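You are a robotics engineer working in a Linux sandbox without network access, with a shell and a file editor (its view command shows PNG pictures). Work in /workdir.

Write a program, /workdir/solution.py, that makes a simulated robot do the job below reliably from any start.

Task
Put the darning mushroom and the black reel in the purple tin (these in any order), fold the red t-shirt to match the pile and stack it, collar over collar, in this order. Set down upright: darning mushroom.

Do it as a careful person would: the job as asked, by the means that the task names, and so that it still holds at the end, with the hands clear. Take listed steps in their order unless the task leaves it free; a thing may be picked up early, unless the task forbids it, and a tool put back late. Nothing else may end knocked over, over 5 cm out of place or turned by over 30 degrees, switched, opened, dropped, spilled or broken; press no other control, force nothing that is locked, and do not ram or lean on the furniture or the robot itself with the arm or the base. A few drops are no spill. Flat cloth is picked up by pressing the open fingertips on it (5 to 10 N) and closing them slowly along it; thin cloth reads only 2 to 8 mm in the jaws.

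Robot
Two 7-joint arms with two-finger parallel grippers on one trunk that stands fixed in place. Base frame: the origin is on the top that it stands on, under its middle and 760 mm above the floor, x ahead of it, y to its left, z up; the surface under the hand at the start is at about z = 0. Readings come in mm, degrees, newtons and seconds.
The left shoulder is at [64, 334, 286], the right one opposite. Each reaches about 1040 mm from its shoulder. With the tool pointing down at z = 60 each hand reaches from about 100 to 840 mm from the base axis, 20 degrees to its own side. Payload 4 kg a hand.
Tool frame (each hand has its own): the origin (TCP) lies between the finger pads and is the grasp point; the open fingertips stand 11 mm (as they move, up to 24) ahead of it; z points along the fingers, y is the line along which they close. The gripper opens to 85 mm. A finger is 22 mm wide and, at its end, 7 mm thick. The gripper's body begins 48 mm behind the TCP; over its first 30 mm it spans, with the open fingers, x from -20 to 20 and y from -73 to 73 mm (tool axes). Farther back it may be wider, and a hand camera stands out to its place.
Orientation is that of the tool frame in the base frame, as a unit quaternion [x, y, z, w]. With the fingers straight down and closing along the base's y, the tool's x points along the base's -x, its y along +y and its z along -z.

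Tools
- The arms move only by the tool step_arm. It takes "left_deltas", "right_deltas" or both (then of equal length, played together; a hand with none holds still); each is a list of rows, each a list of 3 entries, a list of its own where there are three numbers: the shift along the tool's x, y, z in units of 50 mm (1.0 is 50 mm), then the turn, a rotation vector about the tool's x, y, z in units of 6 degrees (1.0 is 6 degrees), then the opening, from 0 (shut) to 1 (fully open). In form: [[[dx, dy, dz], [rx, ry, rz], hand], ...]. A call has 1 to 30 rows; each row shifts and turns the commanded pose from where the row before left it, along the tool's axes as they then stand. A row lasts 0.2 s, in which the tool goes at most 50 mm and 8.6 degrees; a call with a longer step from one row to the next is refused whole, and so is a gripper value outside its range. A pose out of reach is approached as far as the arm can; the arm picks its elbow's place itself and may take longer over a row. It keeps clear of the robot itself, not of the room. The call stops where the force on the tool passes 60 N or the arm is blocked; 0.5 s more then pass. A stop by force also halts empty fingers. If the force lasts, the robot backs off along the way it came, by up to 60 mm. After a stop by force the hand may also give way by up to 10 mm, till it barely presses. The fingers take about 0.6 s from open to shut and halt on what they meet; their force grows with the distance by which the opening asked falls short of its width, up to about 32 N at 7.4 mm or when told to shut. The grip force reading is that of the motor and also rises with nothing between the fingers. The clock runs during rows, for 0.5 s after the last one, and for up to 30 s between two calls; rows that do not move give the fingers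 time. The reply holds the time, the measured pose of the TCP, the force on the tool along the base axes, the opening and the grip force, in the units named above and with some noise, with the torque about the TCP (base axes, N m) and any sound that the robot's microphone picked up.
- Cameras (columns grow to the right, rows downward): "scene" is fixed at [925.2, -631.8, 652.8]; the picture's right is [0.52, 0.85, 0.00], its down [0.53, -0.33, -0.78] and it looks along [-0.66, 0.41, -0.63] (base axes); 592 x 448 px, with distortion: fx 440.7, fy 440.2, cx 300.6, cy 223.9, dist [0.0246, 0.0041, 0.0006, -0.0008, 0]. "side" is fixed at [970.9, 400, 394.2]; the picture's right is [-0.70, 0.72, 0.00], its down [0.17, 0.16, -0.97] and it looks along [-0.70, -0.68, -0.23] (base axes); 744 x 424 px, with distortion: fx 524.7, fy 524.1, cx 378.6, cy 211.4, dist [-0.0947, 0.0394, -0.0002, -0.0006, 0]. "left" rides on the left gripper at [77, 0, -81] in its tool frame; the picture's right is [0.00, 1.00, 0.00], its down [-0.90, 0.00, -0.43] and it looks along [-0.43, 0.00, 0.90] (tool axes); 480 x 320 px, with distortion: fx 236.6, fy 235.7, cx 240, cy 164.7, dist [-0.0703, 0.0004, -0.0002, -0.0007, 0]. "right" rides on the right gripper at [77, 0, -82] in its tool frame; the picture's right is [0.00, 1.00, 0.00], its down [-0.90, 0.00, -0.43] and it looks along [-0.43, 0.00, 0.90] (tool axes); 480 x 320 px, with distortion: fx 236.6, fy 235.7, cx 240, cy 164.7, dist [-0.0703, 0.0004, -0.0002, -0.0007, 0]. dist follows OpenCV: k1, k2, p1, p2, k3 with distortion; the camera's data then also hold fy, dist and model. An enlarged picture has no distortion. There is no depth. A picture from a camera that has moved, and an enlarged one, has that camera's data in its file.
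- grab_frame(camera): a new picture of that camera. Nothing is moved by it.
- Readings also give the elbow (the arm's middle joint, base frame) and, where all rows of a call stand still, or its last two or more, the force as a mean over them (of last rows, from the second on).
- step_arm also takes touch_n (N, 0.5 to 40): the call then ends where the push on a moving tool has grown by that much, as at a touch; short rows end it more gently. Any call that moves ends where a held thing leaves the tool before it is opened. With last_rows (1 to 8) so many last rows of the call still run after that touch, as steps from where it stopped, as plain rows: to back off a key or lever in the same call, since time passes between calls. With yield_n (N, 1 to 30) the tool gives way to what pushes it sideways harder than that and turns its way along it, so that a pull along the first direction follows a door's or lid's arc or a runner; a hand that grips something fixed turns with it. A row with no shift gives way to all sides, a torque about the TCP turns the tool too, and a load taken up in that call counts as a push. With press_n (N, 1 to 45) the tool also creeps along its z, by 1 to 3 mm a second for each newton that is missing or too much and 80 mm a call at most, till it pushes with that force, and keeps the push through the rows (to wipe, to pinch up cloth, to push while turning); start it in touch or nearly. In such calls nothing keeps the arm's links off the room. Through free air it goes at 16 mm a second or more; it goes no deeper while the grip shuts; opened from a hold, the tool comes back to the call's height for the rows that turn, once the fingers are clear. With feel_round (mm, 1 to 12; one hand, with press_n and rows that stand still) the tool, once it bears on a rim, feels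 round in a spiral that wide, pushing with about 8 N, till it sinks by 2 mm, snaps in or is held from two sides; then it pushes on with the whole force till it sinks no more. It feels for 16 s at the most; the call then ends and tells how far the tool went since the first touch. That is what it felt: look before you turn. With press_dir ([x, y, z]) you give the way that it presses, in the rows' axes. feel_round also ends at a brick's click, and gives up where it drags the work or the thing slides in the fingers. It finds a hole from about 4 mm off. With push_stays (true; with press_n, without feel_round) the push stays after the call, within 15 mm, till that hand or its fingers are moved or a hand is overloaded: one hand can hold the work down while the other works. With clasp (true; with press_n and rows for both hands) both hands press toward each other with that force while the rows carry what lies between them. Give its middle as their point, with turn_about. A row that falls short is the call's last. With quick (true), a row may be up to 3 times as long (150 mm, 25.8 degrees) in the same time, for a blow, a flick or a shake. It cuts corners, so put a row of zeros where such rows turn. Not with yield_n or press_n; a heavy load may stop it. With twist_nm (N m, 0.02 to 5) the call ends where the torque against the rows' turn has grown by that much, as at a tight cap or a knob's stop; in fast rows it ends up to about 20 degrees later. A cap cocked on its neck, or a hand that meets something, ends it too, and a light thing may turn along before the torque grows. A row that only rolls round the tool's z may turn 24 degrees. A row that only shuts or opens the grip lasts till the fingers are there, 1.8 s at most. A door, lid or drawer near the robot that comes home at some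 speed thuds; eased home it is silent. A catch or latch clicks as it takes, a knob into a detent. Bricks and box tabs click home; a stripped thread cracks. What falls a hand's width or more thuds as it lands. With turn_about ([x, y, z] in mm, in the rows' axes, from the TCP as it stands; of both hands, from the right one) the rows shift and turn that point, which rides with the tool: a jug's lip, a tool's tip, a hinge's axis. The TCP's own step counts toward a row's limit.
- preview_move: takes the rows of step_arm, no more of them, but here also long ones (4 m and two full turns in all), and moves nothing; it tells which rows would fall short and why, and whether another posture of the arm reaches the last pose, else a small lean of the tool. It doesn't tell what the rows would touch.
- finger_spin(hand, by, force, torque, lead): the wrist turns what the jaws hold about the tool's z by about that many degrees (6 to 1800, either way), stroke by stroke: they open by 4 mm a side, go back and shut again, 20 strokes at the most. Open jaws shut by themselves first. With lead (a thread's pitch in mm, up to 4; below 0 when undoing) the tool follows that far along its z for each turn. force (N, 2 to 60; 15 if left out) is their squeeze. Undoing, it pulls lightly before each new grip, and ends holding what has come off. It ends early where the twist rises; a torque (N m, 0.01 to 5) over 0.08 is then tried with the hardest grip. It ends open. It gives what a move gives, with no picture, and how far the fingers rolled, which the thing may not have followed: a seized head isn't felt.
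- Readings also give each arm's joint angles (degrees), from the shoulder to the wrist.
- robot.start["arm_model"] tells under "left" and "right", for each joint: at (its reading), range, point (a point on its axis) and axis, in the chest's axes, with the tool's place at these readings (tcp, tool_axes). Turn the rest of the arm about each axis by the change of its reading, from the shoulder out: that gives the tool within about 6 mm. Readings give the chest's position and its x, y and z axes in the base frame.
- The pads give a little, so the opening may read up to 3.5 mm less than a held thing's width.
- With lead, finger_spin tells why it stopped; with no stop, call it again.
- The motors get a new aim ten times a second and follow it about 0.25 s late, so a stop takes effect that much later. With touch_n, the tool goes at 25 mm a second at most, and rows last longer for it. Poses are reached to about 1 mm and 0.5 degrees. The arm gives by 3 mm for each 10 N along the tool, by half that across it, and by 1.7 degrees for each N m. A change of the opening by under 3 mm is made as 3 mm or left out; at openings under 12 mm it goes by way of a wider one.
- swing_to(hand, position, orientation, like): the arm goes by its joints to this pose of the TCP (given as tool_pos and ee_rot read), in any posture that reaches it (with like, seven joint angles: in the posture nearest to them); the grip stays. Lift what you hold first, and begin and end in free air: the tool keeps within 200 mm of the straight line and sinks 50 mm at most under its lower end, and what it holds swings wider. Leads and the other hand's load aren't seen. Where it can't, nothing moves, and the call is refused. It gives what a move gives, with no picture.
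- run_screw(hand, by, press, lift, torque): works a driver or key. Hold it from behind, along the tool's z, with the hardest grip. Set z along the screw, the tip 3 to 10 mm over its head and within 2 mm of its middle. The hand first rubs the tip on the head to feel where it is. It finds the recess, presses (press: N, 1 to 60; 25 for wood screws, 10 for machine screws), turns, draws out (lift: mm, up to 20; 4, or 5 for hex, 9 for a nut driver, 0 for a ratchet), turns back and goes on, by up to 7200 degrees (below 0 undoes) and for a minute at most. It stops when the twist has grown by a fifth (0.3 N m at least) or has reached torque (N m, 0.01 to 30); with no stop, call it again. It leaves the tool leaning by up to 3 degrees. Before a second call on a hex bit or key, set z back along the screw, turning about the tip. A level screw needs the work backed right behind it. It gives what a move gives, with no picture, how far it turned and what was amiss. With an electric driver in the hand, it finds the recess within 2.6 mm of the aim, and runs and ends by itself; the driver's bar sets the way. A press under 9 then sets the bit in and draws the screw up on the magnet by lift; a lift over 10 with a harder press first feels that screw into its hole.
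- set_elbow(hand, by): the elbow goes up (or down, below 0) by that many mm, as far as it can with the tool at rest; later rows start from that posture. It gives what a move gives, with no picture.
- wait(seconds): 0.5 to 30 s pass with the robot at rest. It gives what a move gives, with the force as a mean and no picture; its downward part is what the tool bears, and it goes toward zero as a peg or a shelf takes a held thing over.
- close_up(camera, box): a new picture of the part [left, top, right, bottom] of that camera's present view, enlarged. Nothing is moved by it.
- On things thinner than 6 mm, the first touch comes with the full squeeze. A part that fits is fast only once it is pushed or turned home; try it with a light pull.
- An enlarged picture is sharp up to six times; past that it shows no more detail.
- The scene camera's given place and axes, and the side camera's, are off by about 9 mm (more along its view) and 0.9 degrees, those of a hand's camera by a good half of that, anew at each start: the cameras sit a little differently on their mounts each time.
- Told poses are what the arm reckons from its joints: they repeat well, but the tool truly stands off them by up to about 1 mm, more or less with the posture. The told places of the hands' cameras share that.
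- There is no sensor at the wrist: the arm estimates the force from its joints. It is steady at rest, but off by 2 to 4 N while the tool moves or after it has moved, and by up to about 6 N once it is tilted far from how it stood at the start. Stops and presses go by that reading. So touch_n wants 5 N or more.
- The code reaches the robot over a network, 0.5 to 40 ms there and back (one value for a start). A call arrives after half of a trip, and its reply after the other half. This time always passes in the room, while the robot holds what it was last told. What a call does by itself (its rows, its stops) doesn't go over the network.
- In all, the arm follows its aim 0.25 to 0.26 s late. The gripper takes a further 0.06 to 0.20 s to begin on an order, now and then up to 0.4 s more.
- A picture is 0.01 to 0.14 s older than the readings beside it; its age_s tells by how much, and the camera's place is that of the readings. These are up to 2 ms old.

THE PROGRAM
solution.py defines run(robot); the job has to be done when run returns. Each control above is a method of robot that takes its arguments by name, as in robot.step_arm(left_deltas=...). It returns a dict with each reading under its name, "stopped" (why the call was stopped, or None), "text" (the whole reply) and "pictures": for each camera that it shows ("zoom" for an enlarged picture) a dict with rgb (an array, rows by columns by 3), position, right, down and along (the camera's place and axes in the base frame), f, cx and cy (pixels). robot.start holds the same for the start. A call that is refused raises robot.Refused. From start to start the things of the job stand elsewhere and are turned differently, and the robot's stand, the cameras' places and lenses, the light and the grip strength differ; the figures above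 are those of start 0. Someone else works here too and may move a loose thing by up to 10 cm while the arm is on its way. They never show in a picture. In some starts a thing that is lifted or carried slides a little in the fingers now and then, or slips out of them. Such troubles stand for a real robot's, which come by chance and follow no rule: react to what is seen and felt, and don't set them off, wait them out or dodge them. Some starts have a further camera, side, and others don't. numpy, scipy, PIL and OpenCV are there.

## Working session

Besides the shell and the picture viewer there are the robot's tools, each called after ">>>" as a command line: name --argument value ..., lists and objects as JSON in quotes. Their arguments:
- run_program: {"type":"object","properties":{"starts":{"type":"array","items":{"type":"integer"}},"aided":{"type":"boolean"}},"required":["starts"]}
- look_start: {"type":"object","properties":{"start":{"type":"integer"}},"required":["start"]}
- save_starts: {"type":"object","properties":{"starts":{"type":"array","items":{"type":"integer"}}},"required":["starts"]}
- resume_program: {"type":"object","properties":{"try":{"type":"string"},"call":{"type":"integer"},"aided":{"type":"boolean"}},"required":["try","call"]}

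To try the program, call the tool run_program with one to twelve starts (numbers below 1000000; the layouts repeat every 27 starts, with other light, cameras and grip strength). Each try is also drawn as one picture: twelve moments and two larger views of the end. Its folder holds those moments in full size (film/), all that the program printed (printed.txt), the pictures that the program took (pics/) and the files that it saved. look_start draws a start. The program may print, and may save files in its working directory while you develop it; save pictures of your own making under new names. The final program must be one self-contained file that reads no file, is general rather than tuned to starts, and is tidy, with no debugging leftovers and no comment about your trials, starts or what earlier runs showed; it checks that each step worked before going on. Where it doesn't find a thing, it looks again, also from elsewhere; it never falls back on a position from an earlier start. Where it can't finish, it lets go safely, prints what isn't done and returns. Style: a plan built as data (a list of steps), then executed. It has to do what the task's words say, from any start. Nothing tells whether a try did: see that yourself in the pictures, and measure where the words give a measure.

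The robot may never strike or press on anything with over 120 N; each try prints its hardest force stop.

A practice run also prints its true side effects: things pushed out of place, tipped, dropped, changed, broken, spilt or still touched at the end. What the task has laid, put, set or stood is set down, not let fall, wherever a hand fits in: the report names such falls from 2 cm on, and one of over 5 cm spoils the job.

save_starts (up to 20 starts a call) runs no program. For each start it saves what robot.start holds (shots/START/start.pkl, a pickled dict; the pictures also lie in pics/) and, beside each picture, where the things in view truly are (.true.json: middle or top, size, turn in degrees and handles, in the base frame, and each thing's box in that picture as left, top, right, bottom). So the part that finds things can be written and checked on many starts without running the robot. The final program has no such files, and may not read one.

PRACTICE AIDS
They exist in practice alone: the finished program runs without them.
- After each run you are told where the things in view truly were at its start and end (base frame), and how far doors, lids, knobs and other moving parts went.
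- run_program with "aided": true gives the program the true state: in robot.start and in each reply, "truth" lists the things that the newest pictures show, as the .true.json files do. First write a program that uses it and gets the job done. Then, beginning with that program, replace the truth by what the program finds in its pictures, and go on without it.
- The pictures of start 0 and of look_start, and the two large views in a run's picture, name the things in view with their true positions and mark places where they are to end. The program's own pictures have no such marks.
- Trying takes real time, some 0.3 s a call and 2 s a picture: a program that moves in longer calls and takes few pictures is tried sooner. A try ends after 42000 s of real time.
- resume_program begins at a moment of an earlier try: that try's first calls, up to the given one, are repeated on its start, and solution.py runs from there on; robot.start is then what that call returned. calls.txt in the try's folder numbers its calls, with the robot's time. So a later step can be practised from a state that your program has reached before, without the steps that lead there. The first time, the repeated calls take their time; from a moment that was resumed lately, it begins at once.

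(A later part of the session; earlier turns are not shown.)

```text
truly, at the start (base frame, mm): darning mushroom middle [213.0, -140.0, 41.0], turned 129.0 degrees; purple tin top [316.0, -224.0, 13.0], turned 129.0 degrees; black reel middle [243.0, -71.0, 29.0], turned 129.0 degrees; red t-shirt middle [683.0, -362.0, 32.0], its own corners (two of the hem, then the upper outer ends) [[736.0, -303.0, 1.0], [691.0, -360.0, 1.0], [579.0, -328.0, 1.0], [776.0, -378.0, 1.0]], the middle of its top edge [608.0, -406.0, 5.0], 20% lying open; bottle cap middle [351.0, -717.0, 185.0], turned 147.0 degrees; water bottle middle [351.0, -717.0, 94.0], turned 147.0 degrees; folded yellow t-shirt middle [432.0, 0.0, 40.0], turned 136.0 degrees; folded teal t-shirt middle [426.0, 7.0, 19.0], turned 133.0 degrees; crumpled tissue middle [320.0, -629.0, 8.0], its own corners [[343.0, -640.0, 0.0], [324.0, -607.0, 0.0], [301.0, -620.0, 0.0], [315.0, -656.0, 0.0]], 56% lying open; white pile board middle [429.0, 4.0, 5.0], turned 134.0 degrees; tub lid middle [339.0, -834.0, 115.0], turned 139.0 degrees; butterfly ornament middle [111.0, -741.0, 295.0], turned 135.0 degrees; bead loop middle [456.0, -751.0, 5.0], turned to 0.0 degrees (shut -35.0, open 35.0); door key middle [491.0, -755.0, 7.0], turned to 0.0 degrees (shut -35.0, open 35.0); blue door tag middle [511.0, -753.0, 4.0], turned to -0.0 degrees (shut -35.0, open 35.0); cellar key middle [506.0, -761.0, 1.0], turned to 0.0 degrees (shut -35.0, open 35.0)
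truly, at the end (base frame, mm): darning mushroom middle [339.0, -250.0, 45.0], turned 129.0 degrees; purple tin top [316.0, -224.0, 13.0], turned 129.0 degrees; black reel middle [296.0, -199.0, 33.0], turned 129.0 degrees; red t-shirt middle [523.0, -331.0, 14.0], its own corners (two of the hem, then the upper outer ends) [[676.0, -134.0, 3.0], [590.0, -322.0, 28.0], [447.0, -424.0, 1.0], [408.0, -376.0, 7.0]], the middle of its top edge [417.0, -438.0, 7.0], 35% lying open; crumpled tissue middle [321.0, -634.0, 8.0], its own corners [[343.0, -648.0, 0.0], [328.0, -613.0, 0.0], [303.0, -623.0, 0.0], [314.0, -661.0, 0.0]], 57% lying open; bead loop middle [456.0, -751.0, 5.0], turned to 0.0 degrees (shut -35.0, open 35.0); door key middle [491.0, -755.0, 7.0], turned to 0.0 degrees (shut -35.0, open 35.0); blue door tag middle [511.0, -753.0, 4.0], turned to -0.0 degrees (shut -35.0, open 35.0); water bottle middle [351.0, -717.0, 94.0], turned 147.0 degrees; cellar key middle [506.0, -761.0, 1.0], turned to 0.0 degrees (shut -35.0, open 35.0); folded yellow t-shirt middle [432.0, 0.0, 40.0], turned 136.0 degrees; white pile board middle [429.0, 4.0, 5.0], turned 134.0 degrees; folded teal t-shirt middle [426.0, 7.0, 19.0], turned 133.0 degrees; black door tag middle [505.0, -784.0, 2.0], turned to -0.0 degrees (shut -35.0, open 35.0); bunch of keys middle [479.0, -786.0, 4.0], turned 135.0 degrees; bottle cap middle [351.0, -717.0, 185.0], turned 147.0 degrees
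truly, parts that move: bead loop turns from -35 (shut) to 35 (open) degrees: 0 at the start, 0 to 0 on the way, 0 at the end; door key turns from -35 (shut) to 35 (open) degrees: 0 at the start, 0 to 0 on the way, 0 at the end; blue door tag turns from -35 (shut) to 35 (open) degrees: -0 at the start, -0 to -0 on the way, -0 at the end; cellar key turns from -35 (shut) to 35 (open) degrees: 0 at the start, 0 to 0 on the way, 0 at the end; black door tag turns from -35 (shut) to 35 (open) degrees: -0 at the start, -0 to -0 on the way, -0 at the end; key fob turns from -35 (shut) to 35 (open) degrees: -0 at the start, -0 to -0 on the way, -0 at the end; remote plus key slides from 0 (shut) to 2 (open) mm: -0 at the start, -0 to -0 on the way, -0 at the end; remote minus key slides from 0 (shut) to 2 (open) mm: -0 at the start, -0 to -0 on the way, -0 at the end
fold up the shirt's hem: the folded shirt is not of the pile's size
fold up the shirt's hem: the folded shirt is not of the pile's size
py", line 430, in carry
    self.move(*self.planner.ease(self.pose, waypoints), step=step)
    ~~~~~~~~~^^^^^^^^^^^^^^^^^^^^^^^^^^^^^^^^^^^^^^^^^^^^^^^^^^^^^
  File "solution.py", line 459, in move
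    self.reply = self.robot.step_arm(**self.deltas(part), **options)
                 ~~~~~~~~~~~~~~~~~~~^^^^^^^^^^^^^^^^^^^^^^^^^^^^^^^^
  File "solution.py", line 2023, in step_arm
    if time.time() - DEV["t0"] > DEV.get("limit", 14000): raise RuntimeError("dev time limit")
                                                          ^^^^^^^^^^^^^^^^^^^^^^^^^^^^^^^^^^^^
RuntimeError: dev time limit

start 19: the program ran to its end; ended at 895 s after 607 calls; force stops 0; side effects: child tee is still touched; picture: runs/016_start19/film.png
truly, at the start (base frame, mm): darning mushroom middle [199.0, -119.0, 41.0], turned 135.0 degrees; purple tin top [311.0, -191.0, 13.0], turned 135.0 degrees; black reel middle [221.0, -47.0, 29.0], turned 135.0 degrees; red t-shirt middle [688.0, -363.0, 35.0], its own corners (two of the hem, then the upper outer ends) [[714.0, -398.0, 1.0], [665.0, -377.0, 2.0], [600.0, -288.0, 1.0], [757.0, -350.0, 1.0]], the middle of its top edge [668.0, -341.0, 56.0], 18% lying open; bottle cap middle [351.0, -717.0, 185.0], turned 147.0 degrees; water bottle middle [351.0, -717.0, 94.0], turned 147.0 degrees; tub lid middle [339.0, -834.0, 115.0], turned 139.0 degrees; crumpled tissue middle [320.0, -629.0, 8.0], its own corners [[343.0, -640.0, 0.0], [324.0, -607.0, 0.0], [301.0, -620.0, 0.0], [315.0, -656.0, 0.0]], 56% lying open; folded yellow t-shirt middle [441.0, -11.0, 40.0], turned 136.0 degrees; bead loop middle [456.0, -751.0, 5.0], turned to 0.0 degrees (shut -35.0, open 35.0); door key middle [491.0, -755.0, 7.0], turned to 0.0 degrees (shut -35.0, open 35.0); butterfly ornament middle [111.0, -741.0, 295.0], turned 135.0 degrees; blue door tag middle [511.0, -753.0, 4.0], turned to -0.0 degrees (shut -35.0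, open 35.0); folded teal t-shirt middle [436.0, -5.0, 19.0], turned 134.0 degrees; plastic tub middle [339.0, -834.0, 58.0], turned 139.0 degrees; bunch of keys middle [479.0, -786.0, 4.0], turned 135.0 degrees
truly, at the end (base frame, mm): darning mushroom middle [334.0, -213.0, 45.0], turned 135.0 degrees; purple tin top [311.0, -191.0, 13.0], turned 135.0 degrees; black reel middle [291.0, -170.0, 33.0], turned 135.0 degrees; red t-shirt middle [529.0, -241.0, 17.0], its own corners (two of the hem, then the upper outer ends) [[517.0, -271.0, 1.0], [486.0, -321.0, 2.0], [390.0, -334.0, 8.0], [525.0, -271.0, 23.0]], the middle of its top edge [543.0, -288.0, 39.0], 28% lying open; folded yellow t-shirt middle [481.0, -18.0, 40.0], turned 126.0 degrees; white pile board middle [463.0, -23.0, 5.0], turned 138.0 degrees; folded teal t-shirt middle [460.0, -23.0, 19.0], turned 136.0 degrees; purple tin middle [311.0, -191.0, 27.0], turned 135.0 degrees; small work board middle [272.0, -152.0, 5.0], turned 135.0 degrees
truly, parts that move: bead loop turns from -35 (shut) to 35 (open) degrees: 0 at the start, 0 to 0 on the way, 0 at the end; door key turns from -35 (shut) to 35 (open) degrees: 0 at the start, 0 to 0 on the way, 0 at the end; blue door tag turns from -35 (shut) to 35 (open) degrees: -0 at the start, -0 to -0 on the way, -0 at the end; black door tag turns from -35 (shut) to 35 (open) degrees: -0 at the start, -0 to -0 on the way, -0 at the end; key fob turns from -35 (shut) to 35 (open) degrees: -0 at the start, -0 to -0 on the way, -0 at the end; cellar key turns from -35 (shut) to 35 (open) degrees: 0 at the start, 0 to 0 on the way, 0 at the end; remote plus key slides from 0 (shut) to 2 (open) mm: -0 at the start, -0 to -0 on the way, -0 at the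 end
stack the shirt on the pile: the cloth does not come into the fingers
stack the shirt on the pile: the folded shirt is not of the pile's size
stack the shirt on the pile: the folded shirt is not of the pile's size
spread the shirt face down: the cloth is not in the fingers
py", line 430, in carry
    self.move(*self.planner.ease(self.pose, waypoints), step=step)
    ~~~~~~~~~^^^^^^^^^^^^^^^^^^^^^^^^^^^^^^^^^^^^^^^^^^^^^^^^^^^^^
  File "solution.py", line 459, in move
    self.reply = self.robot.step_arm(**self.deltas(part), **options)
                 ~~~~~~~~~~~~~~~~~~~^^^^^^^^^^^^^^^^^^^^^^^^^^^^^^^^
  File "solution.py", line 2023, in step_arm
    if time.time() - DEV["t0"] > DEV.get("limit", 14000): raise RuntimeError("dev time limit")
                                                          ^^^^^^^^^^^^^^^^^^^^^^^^^^^^^^^^^^^^
RuntimeError: dev time limit

start 11: the program ran to its end; ended at 937 s after 607 calls; force stops 0; side effects: child tee is still touched; picture: runs/016_start11/film.png
truly, at the start (base frame, mm): darning mushroom middle [153.0, 176.0, 41.0], turned 88.0 degrees; purple tin top [177.0, 45.0, 13.0], turned 88.0 degrees; black reel middle [221.0, 209.0, 29.0], turned 88.0 degrees; red t-shirt middle [331.0, -343.0, 35.0], its own corners (two of the hem, then the upper outer ends) [[323.0, -387.0, 1.0], [303.0, -337.0, 2.0], [321.0, -227.0, 1.0], [388.0, -382.0, 1.0]], the middle of its top edge [331.0, -313.0, 56.0], 18% lying open; folded yellow t-shirt middle [410.0, 73.0, 40.0], turned 93.0 degrees; folded teal t-shirt middle [409.0, 80.0, 19.0], turned 90.0 degrees; white pile board middle [411.0, 78.0, 5.0], turned 92.0 degrees; purple tin middle [177.0, 45.0, 27.0], turned 88.0 degrees; small work board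 middle [179.0, 100.0, 5.0], turned 88.0 degrees
truly, at the end (base frame, mm): darning mushroom middle [176.0, 10.0, 45.0], turned 88.0 degrees; purple tin top [177.0, 45.0, 13.0], turned 88.0 degrees; black reel middle [178.0, 76.0, 33.0], turned 88.0 degrees; red t-shirt middle [357.0, -328.0, 5.0], its own corners (two of the hem, then the upper outer ends) [[151.0, -482.0, 8.0], [151.0, -193.0, 13.0], [449.0, -120.0, 1.0], [464.0, -568.0, 10.0]], the middle of its top edge [549.0, -327.0, 2.0], 92% lying open; purple tin middle [177.0, 45.0, 27.0], turned 88.0 degrees; crumpled tissue middle [-118.0, -271.0, 8.0], its own corners [[-110.0, -295.0, 0.0], [-100.0, -259.0, 0.0], [-125.0, -251.0, 0.0], [-141.0, -287.0, 0.0]], 56% lying open; small work board middle [179.0, 100.0, 5.0], turned 88.0 degrees; water bottle middle [-159.0, -355.0, 94.0], turned 102.0 degrees; folded yellow t-shirt middle [410.0, 73.0, 40.0], turned 93.0 degrees; bottle cap middle [-159.0, -355.0, 185.0], turned 102.0 degrees; white pile board middle [411.0, 78.0, 5.0], turned 92.0 degrees; folded teal t-shirt middle [409.0, 80.0, 19.0], turned 90.0 degrees; blue shorts middle [431.0, -741.0, 31.0], its own corners (two of the hem, then the upper outer ends) [[481.0, -757.0, 1.0], [437.0, -641.0, 2.0], [397.0, -690.0, 1.0], [400.0, -734.0, 1.0]], the middle of its top edge [338.0, -771.0, 5.0], 26% lying open; plastic tub middle [-250.0, -430.0, 58.0], turned 94.0 degrees; tub lid middle [-250.0, -430.0, 115.0], turned 94.0 degrees; tissue pack middle [-258.0, -254.0, 26.0]
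truly, parts that move: blue door tag turns from -35 (shut) to 35 (open) degrees: -0 at the start, -0 to -0 on the way, -0 at the end; door key turns from -35 (shut) to 35 (open) degrees: 0 at the start, 0 to 0 on the way, 0 at the end; black door tag turns from -35 (shut) to 35 (open) degrees: -0 at the start, -0 to -0 on the way, -0 at the end; bead loop turns from -35 (shut) to 35 (open) degrees: 0 at the start, 0 to 0 on the way, 0 at the end; key fob turns from -35 (shut) to 35 (open) degrees: -0 at the start, -0 to -0 on the way, -0 at the end; cellar key turns from -35 (shut) to 35 (open) degrees: 0 at the start, 0 to 0 on the way, 0 at the end
fold in the shirt's left side: the cloth is not where it was seen
stack the shirt on the pile: the folded shirt is not of the pile's size
py", line 430, in carry
    self.move(*self.planner.ease(self.pose, waypoints), step=step)
    ~~~~~~~~~^^^^^^^^^^^^^^^^^^^^^^^^^^^^^^^^^^^^^^^^^^^^^^^^^^^^^
  File "solution.py", line 459, in move
    self.reply = self.robot.step_arm(**self.deltas(part), **options)
                 ~~~~~~~~~~~~~~~~~~~^^^^^^^^^^^^^^^^^^^^^^^^^^^^^^^^
  File "solution.py", line 2023, in step_arm
    if time.time() - DEV["t0"] > DEV.get("limit", 14000): raise RuntimeError("dev time limit")
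                                                          ^^^^^^^^^^^^^^^^^^^^^^^^^^^^^^^^^^^^
RuntimeError: dev time limit
```

```bash
cd /workdir; cat dev/story.py; python3 dev/story.py 016 | cut -c1-900
```

```text
# story.py RUN [starts]: one line per start
import sys,re,glob
for f in sorted(glob.glob(f'/workdir/runs/{sys.argv[1]}_start*/log.txt'),key=lambda r:int(r.split('start')[1].split('/')[0])):
    s=f.split('start')[1].split('/')[0]
    if len(sys.argv)>2 and s not in sys.argv[2].split(','): continue
    out=[]
    for l in open(f):
        if l.startswith('LOOK'): out.append('|'+str(int(l.split()[1][1:4].strip('_'))))
        elif l.startswith('LIE') and 'None' not in l[:9]: out.append('L'+l[5:7].strip(','))
        elif l.startswith('NECK') and re.search(r'true face -?1',l): v=float(l.split()[2]); t=int(l.split()[-1]); out.append(('F' if v>.06 else 'B')+('' if (v>.06)==(t==-1) else '!'))
        elif l.startswith('VERDICT'): w=l.split(); out.append(('OK' if 'True' in w[1] else 'no')+f"(r{w[3]},e{l.split('end ')[1].split()[0]})")
        elif l.startswith('CHOSE cost'): out.append('c'+str(round(float(l.split()[2])))+('' if 'left' in l and 'right' in l else 's'))
        elif l.startswith('CHOSE None'): pass
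        elif l.startswith('NOT READY'): out.append('x')
        elif l.startswith('STEP'): out.append('<'+''.join(l.split()[1:]).replace('fold_','')+'>')
        elif l.startswith('##'): out.append('#'+l.split(': ')[-1].strip()[-22:].replace(' ','_'))
    print(s+':',' '.join(out).replace('| ','|'))
1: |23 c6s |29 c1 |42 L4 B c9 |55 L0 F c10 |66 L0 B no(r1.76,e30.0) c13 |80 L8 B c13 |91 L0 B no(r1.57,e9.6) c22 |105 L0 F c9 x c10 |119 L0 B no(r2.69,e30.0) c22 |130 L0 F c1 |141 L4 B c12 |155 L1 c12 |165 L0 B no(r1.15,e30.0) c27 |177 L0 F c25 x c25 |188 L0 B no(r3.05,e14.3) c30 |202 L1 c23 |212 L0 B OK(r0.62,e16.2) <side1> |214 c5
9: |23 c4s |30 c6 |41 L1 c21 |52 L2 c8 |65 L0 F c22 |76 L0 B no(r1.14,e30.0) c20 |87 L2 c19 |98 L0 B no(r0.48,e30.0) c16 |112 L0 B no(r1.17,e7.7) c26 |123 L0 B no(r2.42,e8.6) c2 |134 L0 no(r4.32,e30.0) c19 |147 L0 B no(r0.69,e30.0) c24 |159 L0 B no(r2.31,e30.0) c32 |171 L0 B no(r2.08,e30.0) c29 |182 L2 c27 |192 L2 c26 |205 L0 B no(r0.65,e30.0) c31
10: |23 c4s |29 c0 |42 L4 B c11 |56 L2 c8 |66 L0 B no(r1.91,e30.0) c10 |80 L9 B c7 |94 L0 B no(r2.31,e7.1) c18 |108 L2 c13 |121 L9 B c25 |135 L9 F! c22 #did_not_reach_its_pose |144 c6s |150 c0 |160 L5 F c10 |174 L7 F c18 |188 L0 F c20 |202 L0 F c5s |209 c0 |219 L5 B c12
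11: |26 c5s |32 c2 |42 L4 F! c11 x c11 x c12 x c13 x c14 x c3s |49 c1 |59 L4 B c12 |73 L0 B no(r1.62,e30.0) c8 |85 L1 c2 |98 L0 B no(r2.04,e17.1) c8 |112 L0 B OK(r0.54,e5.8) <side1> |117 c0 #_not_where_it_was_seen <side1> |125 c0 |136 c0s |143 <side-1> |145 c9 |156 <hem> |157 c4 |167 <stack> |170 c2 |180 #not_of_the_pile's_size |184 c7s |191 c2 |201 c0 |214 L1 c2 |227 L0 B no(r1.65,e6.9) c7
13: #_not_where_it_was_seen |29 c6s |35 c9 |45 L1 c4 |58 L0 B OK(r0.86,e9.3) <side1> |63 c11 |73 <side-1> |77 c0s |83 c0s |91 <hem> |94 c2 |104 <stack> |108 c9 |118 c1 #_come_into_the_fingers <stack> |125 |128 F! ###_all_steps_are_done
14: |23 c5s |29 c4 |42 L2 c3 |55 L0 B OK(r0.32,e9.2) <side1> |60 c5 |70 <side-1> |71 c0s |77 c0s |84 c0s |90 <hem> |91 c4 |101 <stack> |105 c6 #_come_into_the_fingers <stack> |113 c14 |123 #not_of_the_pile's_size |127 c6s |133 c6 |143 L4 B c24 |154 L3 c19 |167 L0 B no(r0.73,e30.0) c16 |181 L0 B no(r2.16,e30.0) c3 |192 L4 F c16 |203 L2 c4 |216 L0 B no(r0.41,e30.0) c10
17: |23 c6s |29 c7 |39 L5 F c16 |51 L2 c4 |64 L0 B no(r1.19,e6.7) c10 |78 L0 B OK(r0.61,e8.3) <side1> |83 c8 |93 <side-1> |95 c0s |102 c0s |109 <hem> |110 #not_of_the_pile's_size |113 c5s |119 c7 |129 L4 F c14 |141 L1 c4 |154 L0 B OK(r0.72,e6.9) <side1> |159 c5 |169 <side-1> |170 c0s |176 c0s |182 c0s |188 c0s |194 c0s #oes_not_stay_folded_in |202 c4s |209 c5 |219 L4 c5 |232 L0 B no(r2.56,e30.0) c12
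18: |23 c4s |30 c8 |40 L4 B c3s |47 c3 |57 c8 |70 L0 B no(r1.84,e30.0) c23 |82 L0 B no(r0.87,e30.0) c8 |96 L0 B OK(r0.43,e7.2) <side1> |101 c7 |111 <side-1> |112 c0s |118 <hem> |119 #not_of_the_pile's_size |122 L9 B c6s |129 c2 |139 L4 B c21 |151 L0 B no(r0.89,e30.0) c9 |165 L0 B OK(r1.00,e6.6) <side1> |170 c11 |180 <side-1> |181 c0s |187 c0s |193 c0s |199 c0s |205 <hem> |206 #not_of_the_pile's_size |209 c5s |215 c7
19: |23 c5s |29 c9 |39 L2 c5 |52 L0 B OK(r0.61,e7.8) <side1> |57 c6 |67 <side-1> |68 c0s |74 c0s |80 <hem> |81 c6 |92 <stack> |96 c7 #_come_into_the_fingers <stack> |104 #not_of_the_pile's_size |107 c6s |114 c7 |125 c5 |138 L0 B OK(r0.67,e10.5) <side1> |143 c21s |152 c0s |161 c0s |170 <side-1> |174 c3s |181 c0s |189 <hem> |191 c7 |202 <stack> |206 c13 |217 #not_of_the_pile's_size |221 c5s #_is_not_in_the_fingers |228 c6s
21: |23 c5s |29 c2 |42 L4 B c8 |56 L0 F c17 |68 L2 c8 |81 L0 B no(r2.27,e10.7) c9 |92 L0 B no(r1.49,e9.6) c15 |106 L0 B no(r1.10,e8.9) c9 |120 L0 B no(r1.76,e15.7) c18 |134 L0 F c3 |145 L5 F c8 |159 L2 c18 |172 L2 c17 |185 L0 B OK(r1.11,e8.3) <side1> |190 c8 |200 <side-1> |204 c3 |214 <hem> |217 c7 |227 #not_of_the_pile's_size |230 c6s |237 c1 |247 L5 F c8
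22: |23 c5s |29 c2 |39 L1 c3 |52 L2 c8 |65 L0 B no(r0.49,e15.9) c9 |79 L0 F c7 |93 L0 B no(r1.44,e7.2) c9 |105 L0 B no(r1.13,e6.5) c13 |119 L0 B OK(r0.73,e8.4) <side1> |124 c4 |134 <side-1> |138 c1 |149 <hem> |150 c8 |160 <stack> |163 c3 #_come_into_the_fingers <stack> |170 c10 #_come_into_the_fingers <stack> |177 c10 #_come_into_the_fingers <stack> |184 #not_of_the_pile's_size |187 c5s |193 c5s |199 c4s
23: |23 c6s |29 c3 |39 L4 B c8 |51 L0 F c9 |65 L0 B no(r1.11,e16.7) c11 |76 L0 B OK(r0.89,e12.7) <side1> |79 c0 |89 c0s |98 <side-1> |102 c2 |112 <hem> |114 c9 |124 <stack> |127 c2 #_come_into_the_fingers <stack> |134 c11 #_come_into_the_fingers <stack> |142 c19 #_come_into_the_fingers <stack> |149 c28 #_come_into_the_fingers <stack> |156 c36 #_come_into_the_fingers #_the_shirt_on_the_pile
```

```bash
cd /workdir; for s in 13 14 22 23 11 19; do echo "== $s"; awk '/STEP stack/{f=1} f' runs/016_start$s/log.txt | awk '/STEP fold_side|TRY drags/{exit} 1' | grep -E "^  \. pinch|PINCH|CORR|CHOSE|FOLDED|->|^##" | sed 's/ j\[[^]]*\]//g' | cut -c1-170 | head -34; done
```

```text
== 13
FOLDED 227 [[220, -97], [437, 100]] pile [[-189, -468], [38, -259]] area 402 ridges 0.57
   -> [426, -518] 42 [[220, -98], [436, 98]] fill 0.95
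CHOSE cost 8.6 span 0 left [668, -202] in -138 -> [348, -1, 72] right [770, -307] in -123 -> [458, -98, 75] stroke -132 cpu 0.6
PINCH {'left': (8, 5.0)}
CORR p109_pinch_left.pkl [3, -2]
  . pinch t=384.0 n2 [3s] l [696 -194 47 -48 8 -34] F[0 0 1] g52.4 
  . pinch t=386.1 n8 [35s] l [696 -194 12 -48 8 -33] F[-1 2 4] g52.8 
  . pinch t=388.0 n7 [80s] l [678 -210 10 -48 8 -34] F[1 2 2] g4.4 
  . pinch t=389.2 n1 [51s] l [678 -210 10 -48 8 -34] F[0 2 1] g18.5 
  . pinch t=390.1 n2 [38s] l [692 -196 20 -48 8 -34] F[0 1 1] g51.6 
  . pinch t=391.2 n3 [36s] l [692 -197 12 -48 8 -34] F[0 2 4] g52.0 
  . pinch t=393.1 n7 [88s] l [674 -213 11 -48 8 -33] F[1 2 4] g3.6 
  . pinch t=394.1 n1 [42s] l [674 -214 11 -48 8 -34] F[0 1 5] g17.6 
  . pinch t=395.0 n2 [34s] l [688 -200 21 -48 8 -34] F[0 0 1] g52.8 
  . pinch t=396.1 n3 [32s] l [689 -200 11 -48 8 -34] F[0 1 5] g52.8 
  . pinch t=398.0 n7 [72s] l [673 -216 10 -48 8 -33] F[2 1 4] g8.1 
PINCH {'right': (8, 5.0)}
CORR p111_pinch_right.pkl [-5, 13]
  . pinch t=401.4 n2 [52s] r [786 -276 46 -33 16 -30] F[1 -1 0] g52.4 
  . pinch t=403.5 n8 [122s] r [787 -276 11 -33 16 -30] F[-1 1 4] g52.4 
  . pinch t=405.4 n7 [112s] r [773 -297 11 -33 16 -31] F[0 2 2] g8.1 
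FOLDED 227 [[229, -103], [451, 98]] pile [[-124, -98], [97, 103]] area 397 ridges 0.62
   -> [675, 233] -135 [[225, -99], [448, 99]] fill 0.9
CHOSE cost 1.0 span 0 left [339, 0] in 45 -> [345, -4, 72] right [432, -104] in 45 -> [449, -96, 75] stroke -132 cpu 0.1
PINCH {'left': (8, 5.0), 'right': (8, 5.0)}
CORR p119_pinch_left.pkl [-5, -5]
CORR p120_pinch_right.pkl [-3, -5]
  . pinch t=434.7 n2 [4s] l [323 -30 95 -45 24 -1] F[-1 1 0] g52.0 | r [404 -121 96 -45 -5 29] F[0 2 0] g52.0 
  . pinch t=436.9 n8 [46s] l [324 -30 57 -45 25 -1] F[-2 1 1] g52.0 | r [404 -121 59 -45 -5 29] F[0 2 0] g52.0 
  . pinch t=438.9 n7 [94s] l [340 -14 60 -45 25 -1] F[0 0 2] g3.6 | r [421 -104 60 -45 -5 29] F[-1 1 0] g4.0 
  . pinch t=440.0 n1 [52s] l [340 -14 59 -45 25 -1] F[0 1 0] g17.6 | r [421 -104 59 -45 -5 29] F[-1 2 -1] g17.9 
  . pinch t=440.9 n2 [36s] l [327 -27 70 -45 25 -1] F[0 1 -1] g52.4 | r [407 -118 70 -45 -5 29] F[1 3 -1] g52.0 
  . pinch t=442.1 n3 [42s] l [327 -27 58 -45 25 -1] F[0 1 -1] g52.4 | r [407 -118 58 -45 -5 29] F[0 2 -1] g52.0 
  . pinch t=444.1 n7 [95s] l [344 -9 57 -45 25 -1] F[0 -1 1] g4.8 | r [425 -101 58 -45 -5 29] F[-2 -1 2] g4.0 
== 14
FOLDED 227 [[214, -106], [436, 102]] pile [[-215, -494], [22, -265]] area 414 ridges 0.4
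   -> [405, -539] 37 [[214, -105], [436, 103]] fill 0.89
CHOSE cost 5.9 span 0 left [681, -242] in -143 -> [351, -16, 72] right [753, -365] in -128 -> [456, -111, 75] stroke -132 cpu 0.5
PINCH {'left': (8, 5.0), 'right': (8, 5.0)}
CORR p106_pinch_left.pkl [1, 2]
CORR p107_pinch_right.pkl [3, 1]
  . pinch t=406.0 n2 [4s] l [707 -229 50 -52 16 -48] F[2 -1 0] g52.5 | r [779 -349 45 -38 4 -24] F[0 -1 0] g52.8 
  . pinch t=408.1 n8 [51s] l [706 -230 14 -53 16 -48] F[2 -1 3] g52.5 | r [779 -349 8 -38 4 -24] F[-1 0 4] g52.8 
  . pinch t=410.6 n7 [133s] l [687 -244 13 -53 16 -49] F[4 0 -1] g1.7 | r [765 -369 11 -38 4 -24] F[0 0 3] g6.7 
  . pinch t=411.6 n1 [54s] l [687 -244 13 -53 16 -48] F[4 0 -1] g17.7 
  . pinch t=412.5 n2 [55s] l [702 -232 25 -53 16 -48] F[1 -2 -2] g51.6 
  . pinch t=413.6 n3 [61s] l [703 -233 14 -53 16 -48] F[1 0 2] g51.6 
  . pinch t=415.6 n7 [106s] l [682 -247 12 -52 16 -48] F[4 -1 0] g2.0 
  . pinch t=416.6 n1 [52s] l [683 -247 12 -52 16 -48] F[3 -2 -1] g17.7 
  . pinch t=417.5 n2 [48s] l [697 -235 24 -53 16 -48] F[1 -3 -2] g51.6 
  . pinch t=418.6 n3 [54s] l [698 -236 14 -53 16 -48] F[1 -1 3] g51.6 
  . pinch t=421.1 n7 [141s] l [679 -250 12 -53 16 -49] F[3 0 2] g2.0 
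  . pinch t=422.1 n1 [46s] l [678 -251 12 -53 15 -48] F[2 0 2] g18.0 
  . pinch t=423.0 n2 [45s] l [694 -238 24 -53 15 -48] F[1 -2 -2] g51.9 
## stack the shirt on the pile: the cloth does not come into the fingers
FOLDED 227 [[208, -110], [422, 97]] pile [[-226, -497], [1, -270]] area 397 ridges 0.44
   -> [409, -545] 38 [[208, -104], [422, 103]] fill 0.9
CHOSE cost 13.6 span 0 left [666, -261] in -142 -> [356, -12, 72] right [747, -377] in -127 -> [461, -105, 75] stroke -132 cpu 0.4
PINCH {'left': (8, 5.0), 'right': (8, 5.0)}
CORR p114_pinch_left.pkl [0, 1]
CORR p115_pinch_right.pkl [-2, -2]
  . pinch t=448.9 n2 [4s] l [692 -249 50 -52 16 -48] F[2 -1 -2] g51.9 | r [768 -364 44 -38 4 -24] F[-1 1 -1] g52.5 
  . pinch t=451.1 n8 [64s] l [692 -249 14 -52 16 -48] F[2 -2 2] g51.9 | r [769 -363 9 -38 4 -24] F[-3 0 3] g52.5 
  . pinch t=453.0 n7 [109s] l [672 -265 15 -52 16 -48] F[4 1 3] g8.4 | r [754 -383 10 -38 4 -24] F[0 0 4] g8.1 
FOLDED 227 [[216, -107], [432, 107]] pile [[-106, -107], [111, 107]] area 394 ridges 0.32
## stack the shirt on the pile: the folded shirt is not of the pile's size
CHOSE None cpu 0.0
== 22
FOLDED 225 [[225, -104], [439, 104]] pile [[-181, -433], [95, -171]] area 412 ridges 0.59
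   -> [199, -306] 57 [[224, -102], [440, 102]] fill 0.93
CHOSE cost 2.8 span 0 left [354, 66] in -123 -> [337, 348, 77] right [479, -10] in -123 -> [343, 202, 72] stroke -178 cpu 0.2
PINCH {'left': (8, 5.0), 'right': (8, 5.0)}
CORR p164_pinch_left.pkl [0, 0]
CORR p165_pinch_right.pkl [-1, 3]
  . pinch t=630.3 n2 [6s] l [373 85 43 -33 -4 -17] F[1 0 0] g52.8 | r [485 20 46 -33 -29 -1] F[0 -2 2] g52.4 
  . pinch t=632.4 n8 [51s] l [374 86 6 -33 -4 -17] F[2 1 7] g53.2 | r [485 20 10 -33 -29 -1] F[0 -2 6] g52.8 
  . pinch t=634.4 n7 [80s] l [360 65 7 -33 -4 -17] F[2 1 1] g2.4 | r [472 0 10 -33 -29 -1] F[-1 -2 2] g3.3 
  . pinch t=635.5 n1 [57s] l [360 65 6 -33 -4 -17] F[2 0 0] g18.5 | r [472 0 10 -33 -29 -1] F[-1 -2 2] g18.5 
  . pinch t=636.6 n2 [40s] l [371 82 16 -33 -4 -17] F[0 0 1] g51.9 | r [482 16 20 -33 -29 -1] F[0 -2 3] g52.4 
  . pinch t=637.7 n3 [30s] l [371 82 7 -33 -4 -17] F[2 1 5] g52.4 | r [482 17 10 -33 -29 -1] F[1 -1 8] g52.4 
  . pinch t=640.2 n7 [97s] l [357 61 5 -33 -4 -17] F[2 2 5] g2.9 | r [469 -4 9 -33 -29 -1] F[-1 -1 1] g3.3 
  . pinch t=642.0 n1 [60s] l [357 62 6 -33 -4 -17] F[2 1 1] g17.6 | r [469 -4 9 -33 -29 -1] F[-2 -1 0] g18.0 
  . pinch t=642.9 n2 [27s] l [368 77 16 -33 -4 -17] F[2 0 1] g52.8 | r [478 11 19 -33 -29 -1] F[-2 1 4] g51.9 
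  . pinch t=644.1 n3 [29s] l [369 78 6 -33 -4 -17] F[2 0 6] g52.8 | r [480 12 10 -33 -29 -1] F[-3 0 7] g51.9 
  . pinch t=646.5 n7 [83s] l [354 57 4 -33 -4 -17] F[3 1 2] g2.0 | r [466 -8 8 -33 -29 -1] F[-1 0 3] g2.9 
  . pinch t=647.7 n1 [55s] l [354 58 5 -33 -4 -17] F[1 0 3] g18.0 | r [466 -9 8 -33 -29 -1] F[0 -1 4] g17.6 
  . pinch t=648.6 n2 [43s] l [365 74 16 -33 -4 -17] F[1 1 0] g51.9 | r [476 7 20 -33 -29 -1] F[-1 -1 3] g51.7 
## stack the shirt on the pile: the cloth does not come into the fingers
FOLDED 226 [[198, -106], [417, 103]] pile [[-195, -453], [77, -198]] area 409 ridges 0.55
   -> [217, -317] 60 [[202, -103], [416, 104]] fill 0.92
CHOSE cost 9.9 span 0 left [337, 39] in -120 -> [342, 348, 77] right [464, -32] in -120 -> [351, 203, 72] stroke -177 cpu 0.1
PINCH {'left': (8, 5.0), 'right': (8, 5.0)}
CORR p171_pinch_left.pkl [0, 0]
CORR p172_pinch_right.pkl [-2, 3]
  . pinch t=673.3 n2 [3s] l [350 61 41 -30 -8 -15] F[2 0 0] g51.9 | r [468 -2 47 -29 -34 0] F[-1 -1 4] g51.7 
  . pinch t=675.5 n8 [85s] l [350 62 5 -30 -8 -15] F[0 1 5] g52.4 | r [468 -1 11 -29 -34 0] F[-3 -1 7] g51.9 
  . pinch t=677.4 n7 [159s] l [339 41 6 -30 -8 -15] F[2 2 4] g8.4 | r [455 -23 11 -30 -34 0] F[0 -1 1] g2.9 
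  . pinch t=678.3 n1 [84s] r [456 -23 11 -30 -34 0] F[0 -1 0] g18.0 
  . pinch t=679.2 n2 [86s] r [464 -6 20 -30 -34 0] F[-1 -4 2] g51.9 
  . pinch t=680.4 n3 [99s] r [466 -6 11 -30 -34 1] F[-1 -2 6] g51.9 
  . pinch t=682.3 n7 [155s] r [454 -27 10 -30 -34 0] F[1 -1 4] g3.3 
  . pinch t=683.4 n1 [81s] r [453 -27 10 -30 -34 0] F[0 -1 3] g18.0 
== 23
FOLDED 227 [[220, -99], [434, 98]] pile [[-129, -554], [120, -311]] area 392 ridges 0.74
   -> [120, -44] -21 [[220, -98], [434, 99]] fill 0.93
CHOSE cost 2.0 span 0 left [515, -114] in 159 -> [335, 349, 76] right [462, -250] in 159 -> [342, 203, 71] stroke -177 cpu 0.3
PINCH {'left': (8, 5.0), 'right': (8, 5.0)}
CORR p128_pinch_left.pkl [5, 2]
CORR p129_pinch_right.pkl [1, -3]
  . pinch t=515.7 n2 [4s] l [541 -128 49 69 -31 -34] F[0 1 -1] g52.6 | r [487 -262 41 69 -16 6] F[0 1 1] g52.6 
  . pinch t=517.8 n8 [41s] l [542 -128 11 69 -30 -34] F[2 1 2] g52.6 | r [489 -263 5 69 -15 6] F[1 0 4] g52.6 
  . pinch t=519.8 n7 [84s] l [519 -119 11 70 -30 -34] F[1 2 0] g2.9 | r [466 -254 6 70 -16 6] F[0 0 2] g3.6 
  . pinch t=520.9 n1 [53s] l [519 -120 12 69 -31 -33] F[0 2 3] g17.6 | r [465 -253 6 70 -16 6] F[-1 1 2] g18.4 
  . pinch t=521.9 n2 [35s] l [537 -126 22 69 -30 -33] F[0 2 1] g51.5 | r [483 -261 15 70 -16 6] F[0 1 0] g52.9 
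  . pinch t=523.0 n3 [44s] l [537 -126 11 69 -30 -33] F[-1 2 -1] g51.5 | r [484 -262 5 70 -16 6] F[1 1 4] g52.9 
  . pinch t=525.0 n7 [95s] l [515 -118 10 69 -30 -34] F[0 2 0] g0.0 | r [462 -252 5 69 -16 6] F[1 0 4] g7.6 
  . pinch t=526.1 n1 [58s] l [515 -119 12 70 -30 -34] F[-1 3 2] g17.6 
  . pinch t=527.2 n2 [53s] l [532 -125 22 69 -30 -33] F[-2 1 1] g51.5 
  . pinch t=528.3 n3 [53s] l [533 -125 11 69 -30 -33] F[1 0 2] g51.5 
  . pinch t=530.9 n7 [134s] l [511 -116 10 69 -30 -33] F[0 0 5] g4.0 
  . pinch t=531.8 n1 [57s] l [510 -117 10 69 -31 -33] F[-1 1 3] g18.0 
  . pinch t=532.8 n2 [41s] l [527 -123 22 69 -31 -33] F[0 2 0] g51.8 
## stack the shirt on the pile: the cloth does not come into the fingers
FOLDED 225 [[210, -96], [436, 117]] pile [[-133, -548], [115, -300]] area 383 ridges 0.78
   -> [142, 6] -29 [[220, -98], [432, 98]] fill 0.92
CHOSE cost 11.2 span 0 left [506, -110] in 166 -> [351, 349, 77] right [443, -241] in 151 -> [357, 204, 71] stroke -178 cpu 0.3
PINCH {'left': (8, 5.0), 'right': (8, 5.0)}
CORR p135_pinch_left.pkl [7, -5]
CORR p136_pinch_right.pkl [1, -4]
  . pinch t=554.0 n2 [3s] l [536 -131 45 76 -22 -19] F[0 1 1] g51.8 | r [467 -257 41 61 -15 8] F[0 1 1] g51.5 
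  . pinch t=556.2 n8 [47s] l [535 -130 8 76 -22 -19] F[0 2 1] g51.8 | r [468 -258 5 61 -15 8] F[0 0 3] g51.8 
  . pinch t=558.6 n7 [106s] l [513 -124 9 76 -22 -20] F[1 2 2] g4.0 | r [446 -247 5 61 -15 8] F[1 1 3] g7.9 
  . pinch t=559.8 n1 [55s] l [513 -124 9 76 -22 -19] F[1 2 1] g18.0 
  . pinch t=560.7 n2 [43s] l [530 -129 19 76 -22 -19] F[-1 2 0] g51.8 
  . pinch t=561.9 n3 [56s] l [531 -129 8 76 -22 -20] F[-2 1 0] g51.8 
  . pinch t=563.8 n7 [105s] l [507 -124 8 76 -22 -20] F[1 0 4] g3.6 
  . pinch t=565.0 n1 [56s] l [507 -124 8 76 -22 -19] F[-2 0 1] g17.6 
== 11
FOLDED 223 [[236, -92], [446, 104]] pile [[-69, -499], [144, -301]] area 394 ridges 0.51
   -> [132, -334] 1 [[234, -98], [445, 98]] fill 0.95
CHOSE cost 1.5 span 0 left [534, -251] in -179 -> [346, 143, 72] right [542, -397] in -179 -> [353, -3, 73] stroke -178 cpu 0.2
PINCH {'left': (8, 5.0), 'right': (8, 5.0)}
CORR p171_pinch_left.pkl [0, -5]
CORR p172_pinch_right.pkl [3, -3]
  . pinch t=720.1 n2 [4s] l [560 -262 48 91 -16 -42] F[1 1 -1] g51.7 | r [571 -399 41 -88 -17 0] F[0 -1 0] g52.4 
  . pinch t=722.3 n8 [79s] l [561 -262 11 91 -16 -42] F[1 -1 -2] g52.1 | r [571 -399 3 -89 -17 0] F[1 1 2] g52.4 
  . pinch t=724.2 n7 [146s] l [539 -264 14 92 -15 -43] F[2 0 2] g8.0 | r [549 -400 6 -88 -17 0] F[3 1 5] g8.0 
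FOLDED 223 [[176, -139], [430, 97]] pile [[-101, -97], [153, 139]] area 467 ridges 0.59
## stack the shirt on the pile: the folded shirt is not of the pile's size
CHOSE None cpu 0.0
== 19
FOLDED 227 [[211, -104], [433, 105]] pile [[-227, -483], [12, -266]] area 427 ridges 0.5
   -> [410, -540] 39 [[211, -104], [433, 104]] fill 0.92
CHOSE cost 6.9 span 0 left [665, -243] in -141 -> [347, -10, 72] right [758, -353] in -126 -> [456, -105, 75] stroke -131 cpu 0.6
PINCH {'left': (8, 5.0), 'right': (8, 5.0)}
CORR p097_pinch_left.pkl [2, 1]
CORR p098_pinch_right.pkl [6, 0]
  . pinch t=385.2 n2 [3s] l [691 -231 50 -51 17 -48] F[1 0 1] g52.1 | r [787 -337 44 -36 5 -24] F[-1 0 1] g52.1 
  . pinch t=387.3 n8 [56s] l [692 -232 14 -51 17 -48] F[2 -1 4] g51.5 | r [788 -338 9 -36 5 -24] F[0 -1 5] g52.1 
  . pinch t=389.3 n7 [105s] l [674 -246 16 -51 17 -48] F[2 -1 5] g5.6 | r [773 -358 9 -36 5 -24] F[-1 0 0] g3.1 
  . pinch t=390.2 n1 [57s] r [773 -357 8 -36 5 -24] F[0 1 1] g18.0 
  . pinch t=391.1 n2 [49s] r [785 -342 18 -36 5 -24] F[0 -2 0] g52.1 
  . pinch t=392.2 n3 [57s] r [785 -342 9 -37 5 -24] F[-2 1 0] g52.1 
  . pinch t=394.2 n7 [98s] r [771 -361 8 -36 5 -24] F[0 0 2] g3.1 
  . pinch t=395.1 n1 [42s] r [770 -362 7 -36 4 -24] F[-1 0 2] g18.0 
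  . pinch t=396.2 n2 [48s] r [781 -347 18 -36 4 -24] F[-2 0 0] g52.1 
  . pinch t=397.3 n3 [48s] r [783 -346 9 -36 5 -24] F[-2 -2 3] g52.1 
  . pinch t=399.3 n7 [106s] r [769 -364 8 -36 5 -24] F[1 0 5] g3.1 
  . pinch t=400.2 n1 [54s] r [768 -365 7 -37 4 -24] F[-2 2 3] g18.0 
  . pinch t=401.1 n2 [51s] r [778 -350 18 -36 5 -24] F[0 -1 -1] g52.1 
## stack the shirt on the pile: the cloth does not come into the fingers
FOLDED 226 [[202, -104], [419, 105]] pile [[-234, -485], [1, -265]] area 414 ridges 0.46
## stack the shirt on the pile: the folded shirt is not of the pile's size
CHOSE None cpu 0.0
```

```bash
cd /workdir; cat dev/pics.py dev/looks.py; ls runs/016_start22 | grep -E "^p1[5-8].*pkl" | tr '\n' ' '
```

```text
# pics.py RUN start:n,n,... [start:n..] : raw pictures side by side (480x320 each)
import sys; sys.path.insert(0,'/workdir/dev')
from S import *
ims=[]; W=int(os.environ.get('W',400)); H=W*2//3
for a in sys.argv[2:]:
    s,ns=a.split(':')
    for n in ns.split(','):
        f=glob.glob(f'/workdir/runs/{sys.argv[1]}_start{s}/p{int(n):03d}_*.pkl')[0]; p=pickle.load(open(f,'rb')); im=p['rgb'].astype('f4')
        if 'scene' in f and os.environ.get('CROP'):
            l,t,w=map(int,os.environ['CROP'].split(',')); im=im[t:t+w*2//3,l:l+w]
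        im=im*min(3,120/np.percentile(im,75))
        ims.append(label(cv2.resize(im,(W,H),interpolation=cv2.INTER_AREA if im.shape[1]>W else cv2.INTER_CUBIC).clip(0,255).astype('u1'),s+' '+os.path.basename(f)[:-4]))
show(ims,int(os.environ.get('C',4)),.8)
# looks.py RUN -> builds dev/looks_RUN.pkl: list of dict(start,file,rgb,mask,truth,centre)
import sys; sys.path.insert(0,'/workdir/dev')
from S import *
def truth(v):
    for t in v.p.get('truth') or []:
        if t['name']=='red t-shirt' and 'own_corners' in t: return np.array(t['own_corners']+[t['neck']],float)
def load(run):
    fn=f'/workdir/dev/looks_{run}.pkl'
    if os.path.exists(fn): return pickle.load(open(fn,'rb'))
    L=[]
    for r in sorted(glob.glob(f'/workdir/runs/{run}_start*'),key=lambda r:int(r.split('start')[1])):
        last=None
        for n in sorted(glob.glob(r+'/p*_look_*.note')):
            o=pickle.load(open(n,'rb'))['outline']; v=view(n[:-5]+'.pkl'); T=truth(v)
            if T is None or (last is not None and np.abs(T-last).max()<6): continue
            last=T; c=(o.min(0)+o.max(0))/2; sh=S.Sheet(c,440,2.); m,_=S.silhouette([v],sh,5,S.is_red)
            L.append(dict(start=int(r.split('start')[1]),n=int(os.path.basename(n)[1:4]),file=n[:-5]+'.pkl',rgb=v.from_above(sh,5)[0].clip(0,255).astype('u1'),mask=m,truth=T,centre=c))
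    pickle.dump(L,open(fn,'wb')); return L
def tile(d,px=150,half=330,draw=None,text=''):
    a=int((440-half)/2); im=d['rgb'][a:-a,a:-a].astype('f4'); im=im*(110/max(np.median(im[d['mask'][a:-a,a:-a]][:,0]),30))
    im=np.ascontiguousarray(cv2.resize(im,(px,px),interpolation=cv2.INTER_AREA).clip(0,255).astype('u1'))
    P=lambda p:np.rint(((np.asarray(p)[...,:2]-d['centre']+half)*px/(2*half))[...,::-1]).astype('i4')
    if draw: draw(im,P)
    for p,col in zip(d['truth'],[(0,255,0),(0,160,0),(0,255,255),(60,120,255),(255,255,255)]): cv2.circle(im,tuple(P(p).tolist()),2,col,-1)
    return label(im,f"{d['start']}/{d['n']} {text}",10)
if __name__=='__main__':
    L=load(sys.argv[1]); print(len(L)); st=[int(s) for s in sys.argv[2].split(',')] if len(sys.argv)>2 else None
    show([tile(d) for d in L if st is None or d['start'] in st],13,.8)
p150_look_left.pkl p151_pinch_left.pkl p152_pinch_right.pkl p153_pinch_left.pkl p154_pinch_right.pkl p155_letgo_scene.pkl p156_letgo_left.pkl p157_letgo_right.pkl p158_letgo_left.pkl p159_letgo_right.pkl p160_look_right.pkl p161_pile_left.pkl p162_pile_zleft.pkl p163_look_right.pkl p164_pinch_left.pkl p165_pinch_right.pkl p166_recover_scene.pkl p167_recover_side.pkl p168_pile_left.pkl p169_pile_zleft.pkl p170_look_right.pkl p171_pinch_left.pkl p172_pinch_right.pkl p173_recover_scene.pkl p174_recover_side.pkl p175_pile_left.pkl p176_pile_zleft.pkl p177_look_right.pkl p178_pinch_left.pkl p179_pinch_right.pkl p180_recover_scene.pkl p181_recover_side.pkl p182_pile_left.pkl p183_pile_zleft.pkl p184_look_right.pkl p185_recover_scene.pkl p186_recover_side.pkl p187_look_right.pkl p188_pinch_right.pkl p189_pinch_right.pkl 
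```

```bash
cd /workdir; W=450 python3 dev/pics.py 016 22:163,164,165,167 23:127,128,129,131 11:170,171,172,173,174,175,176,177
```

```text
(no output)
```

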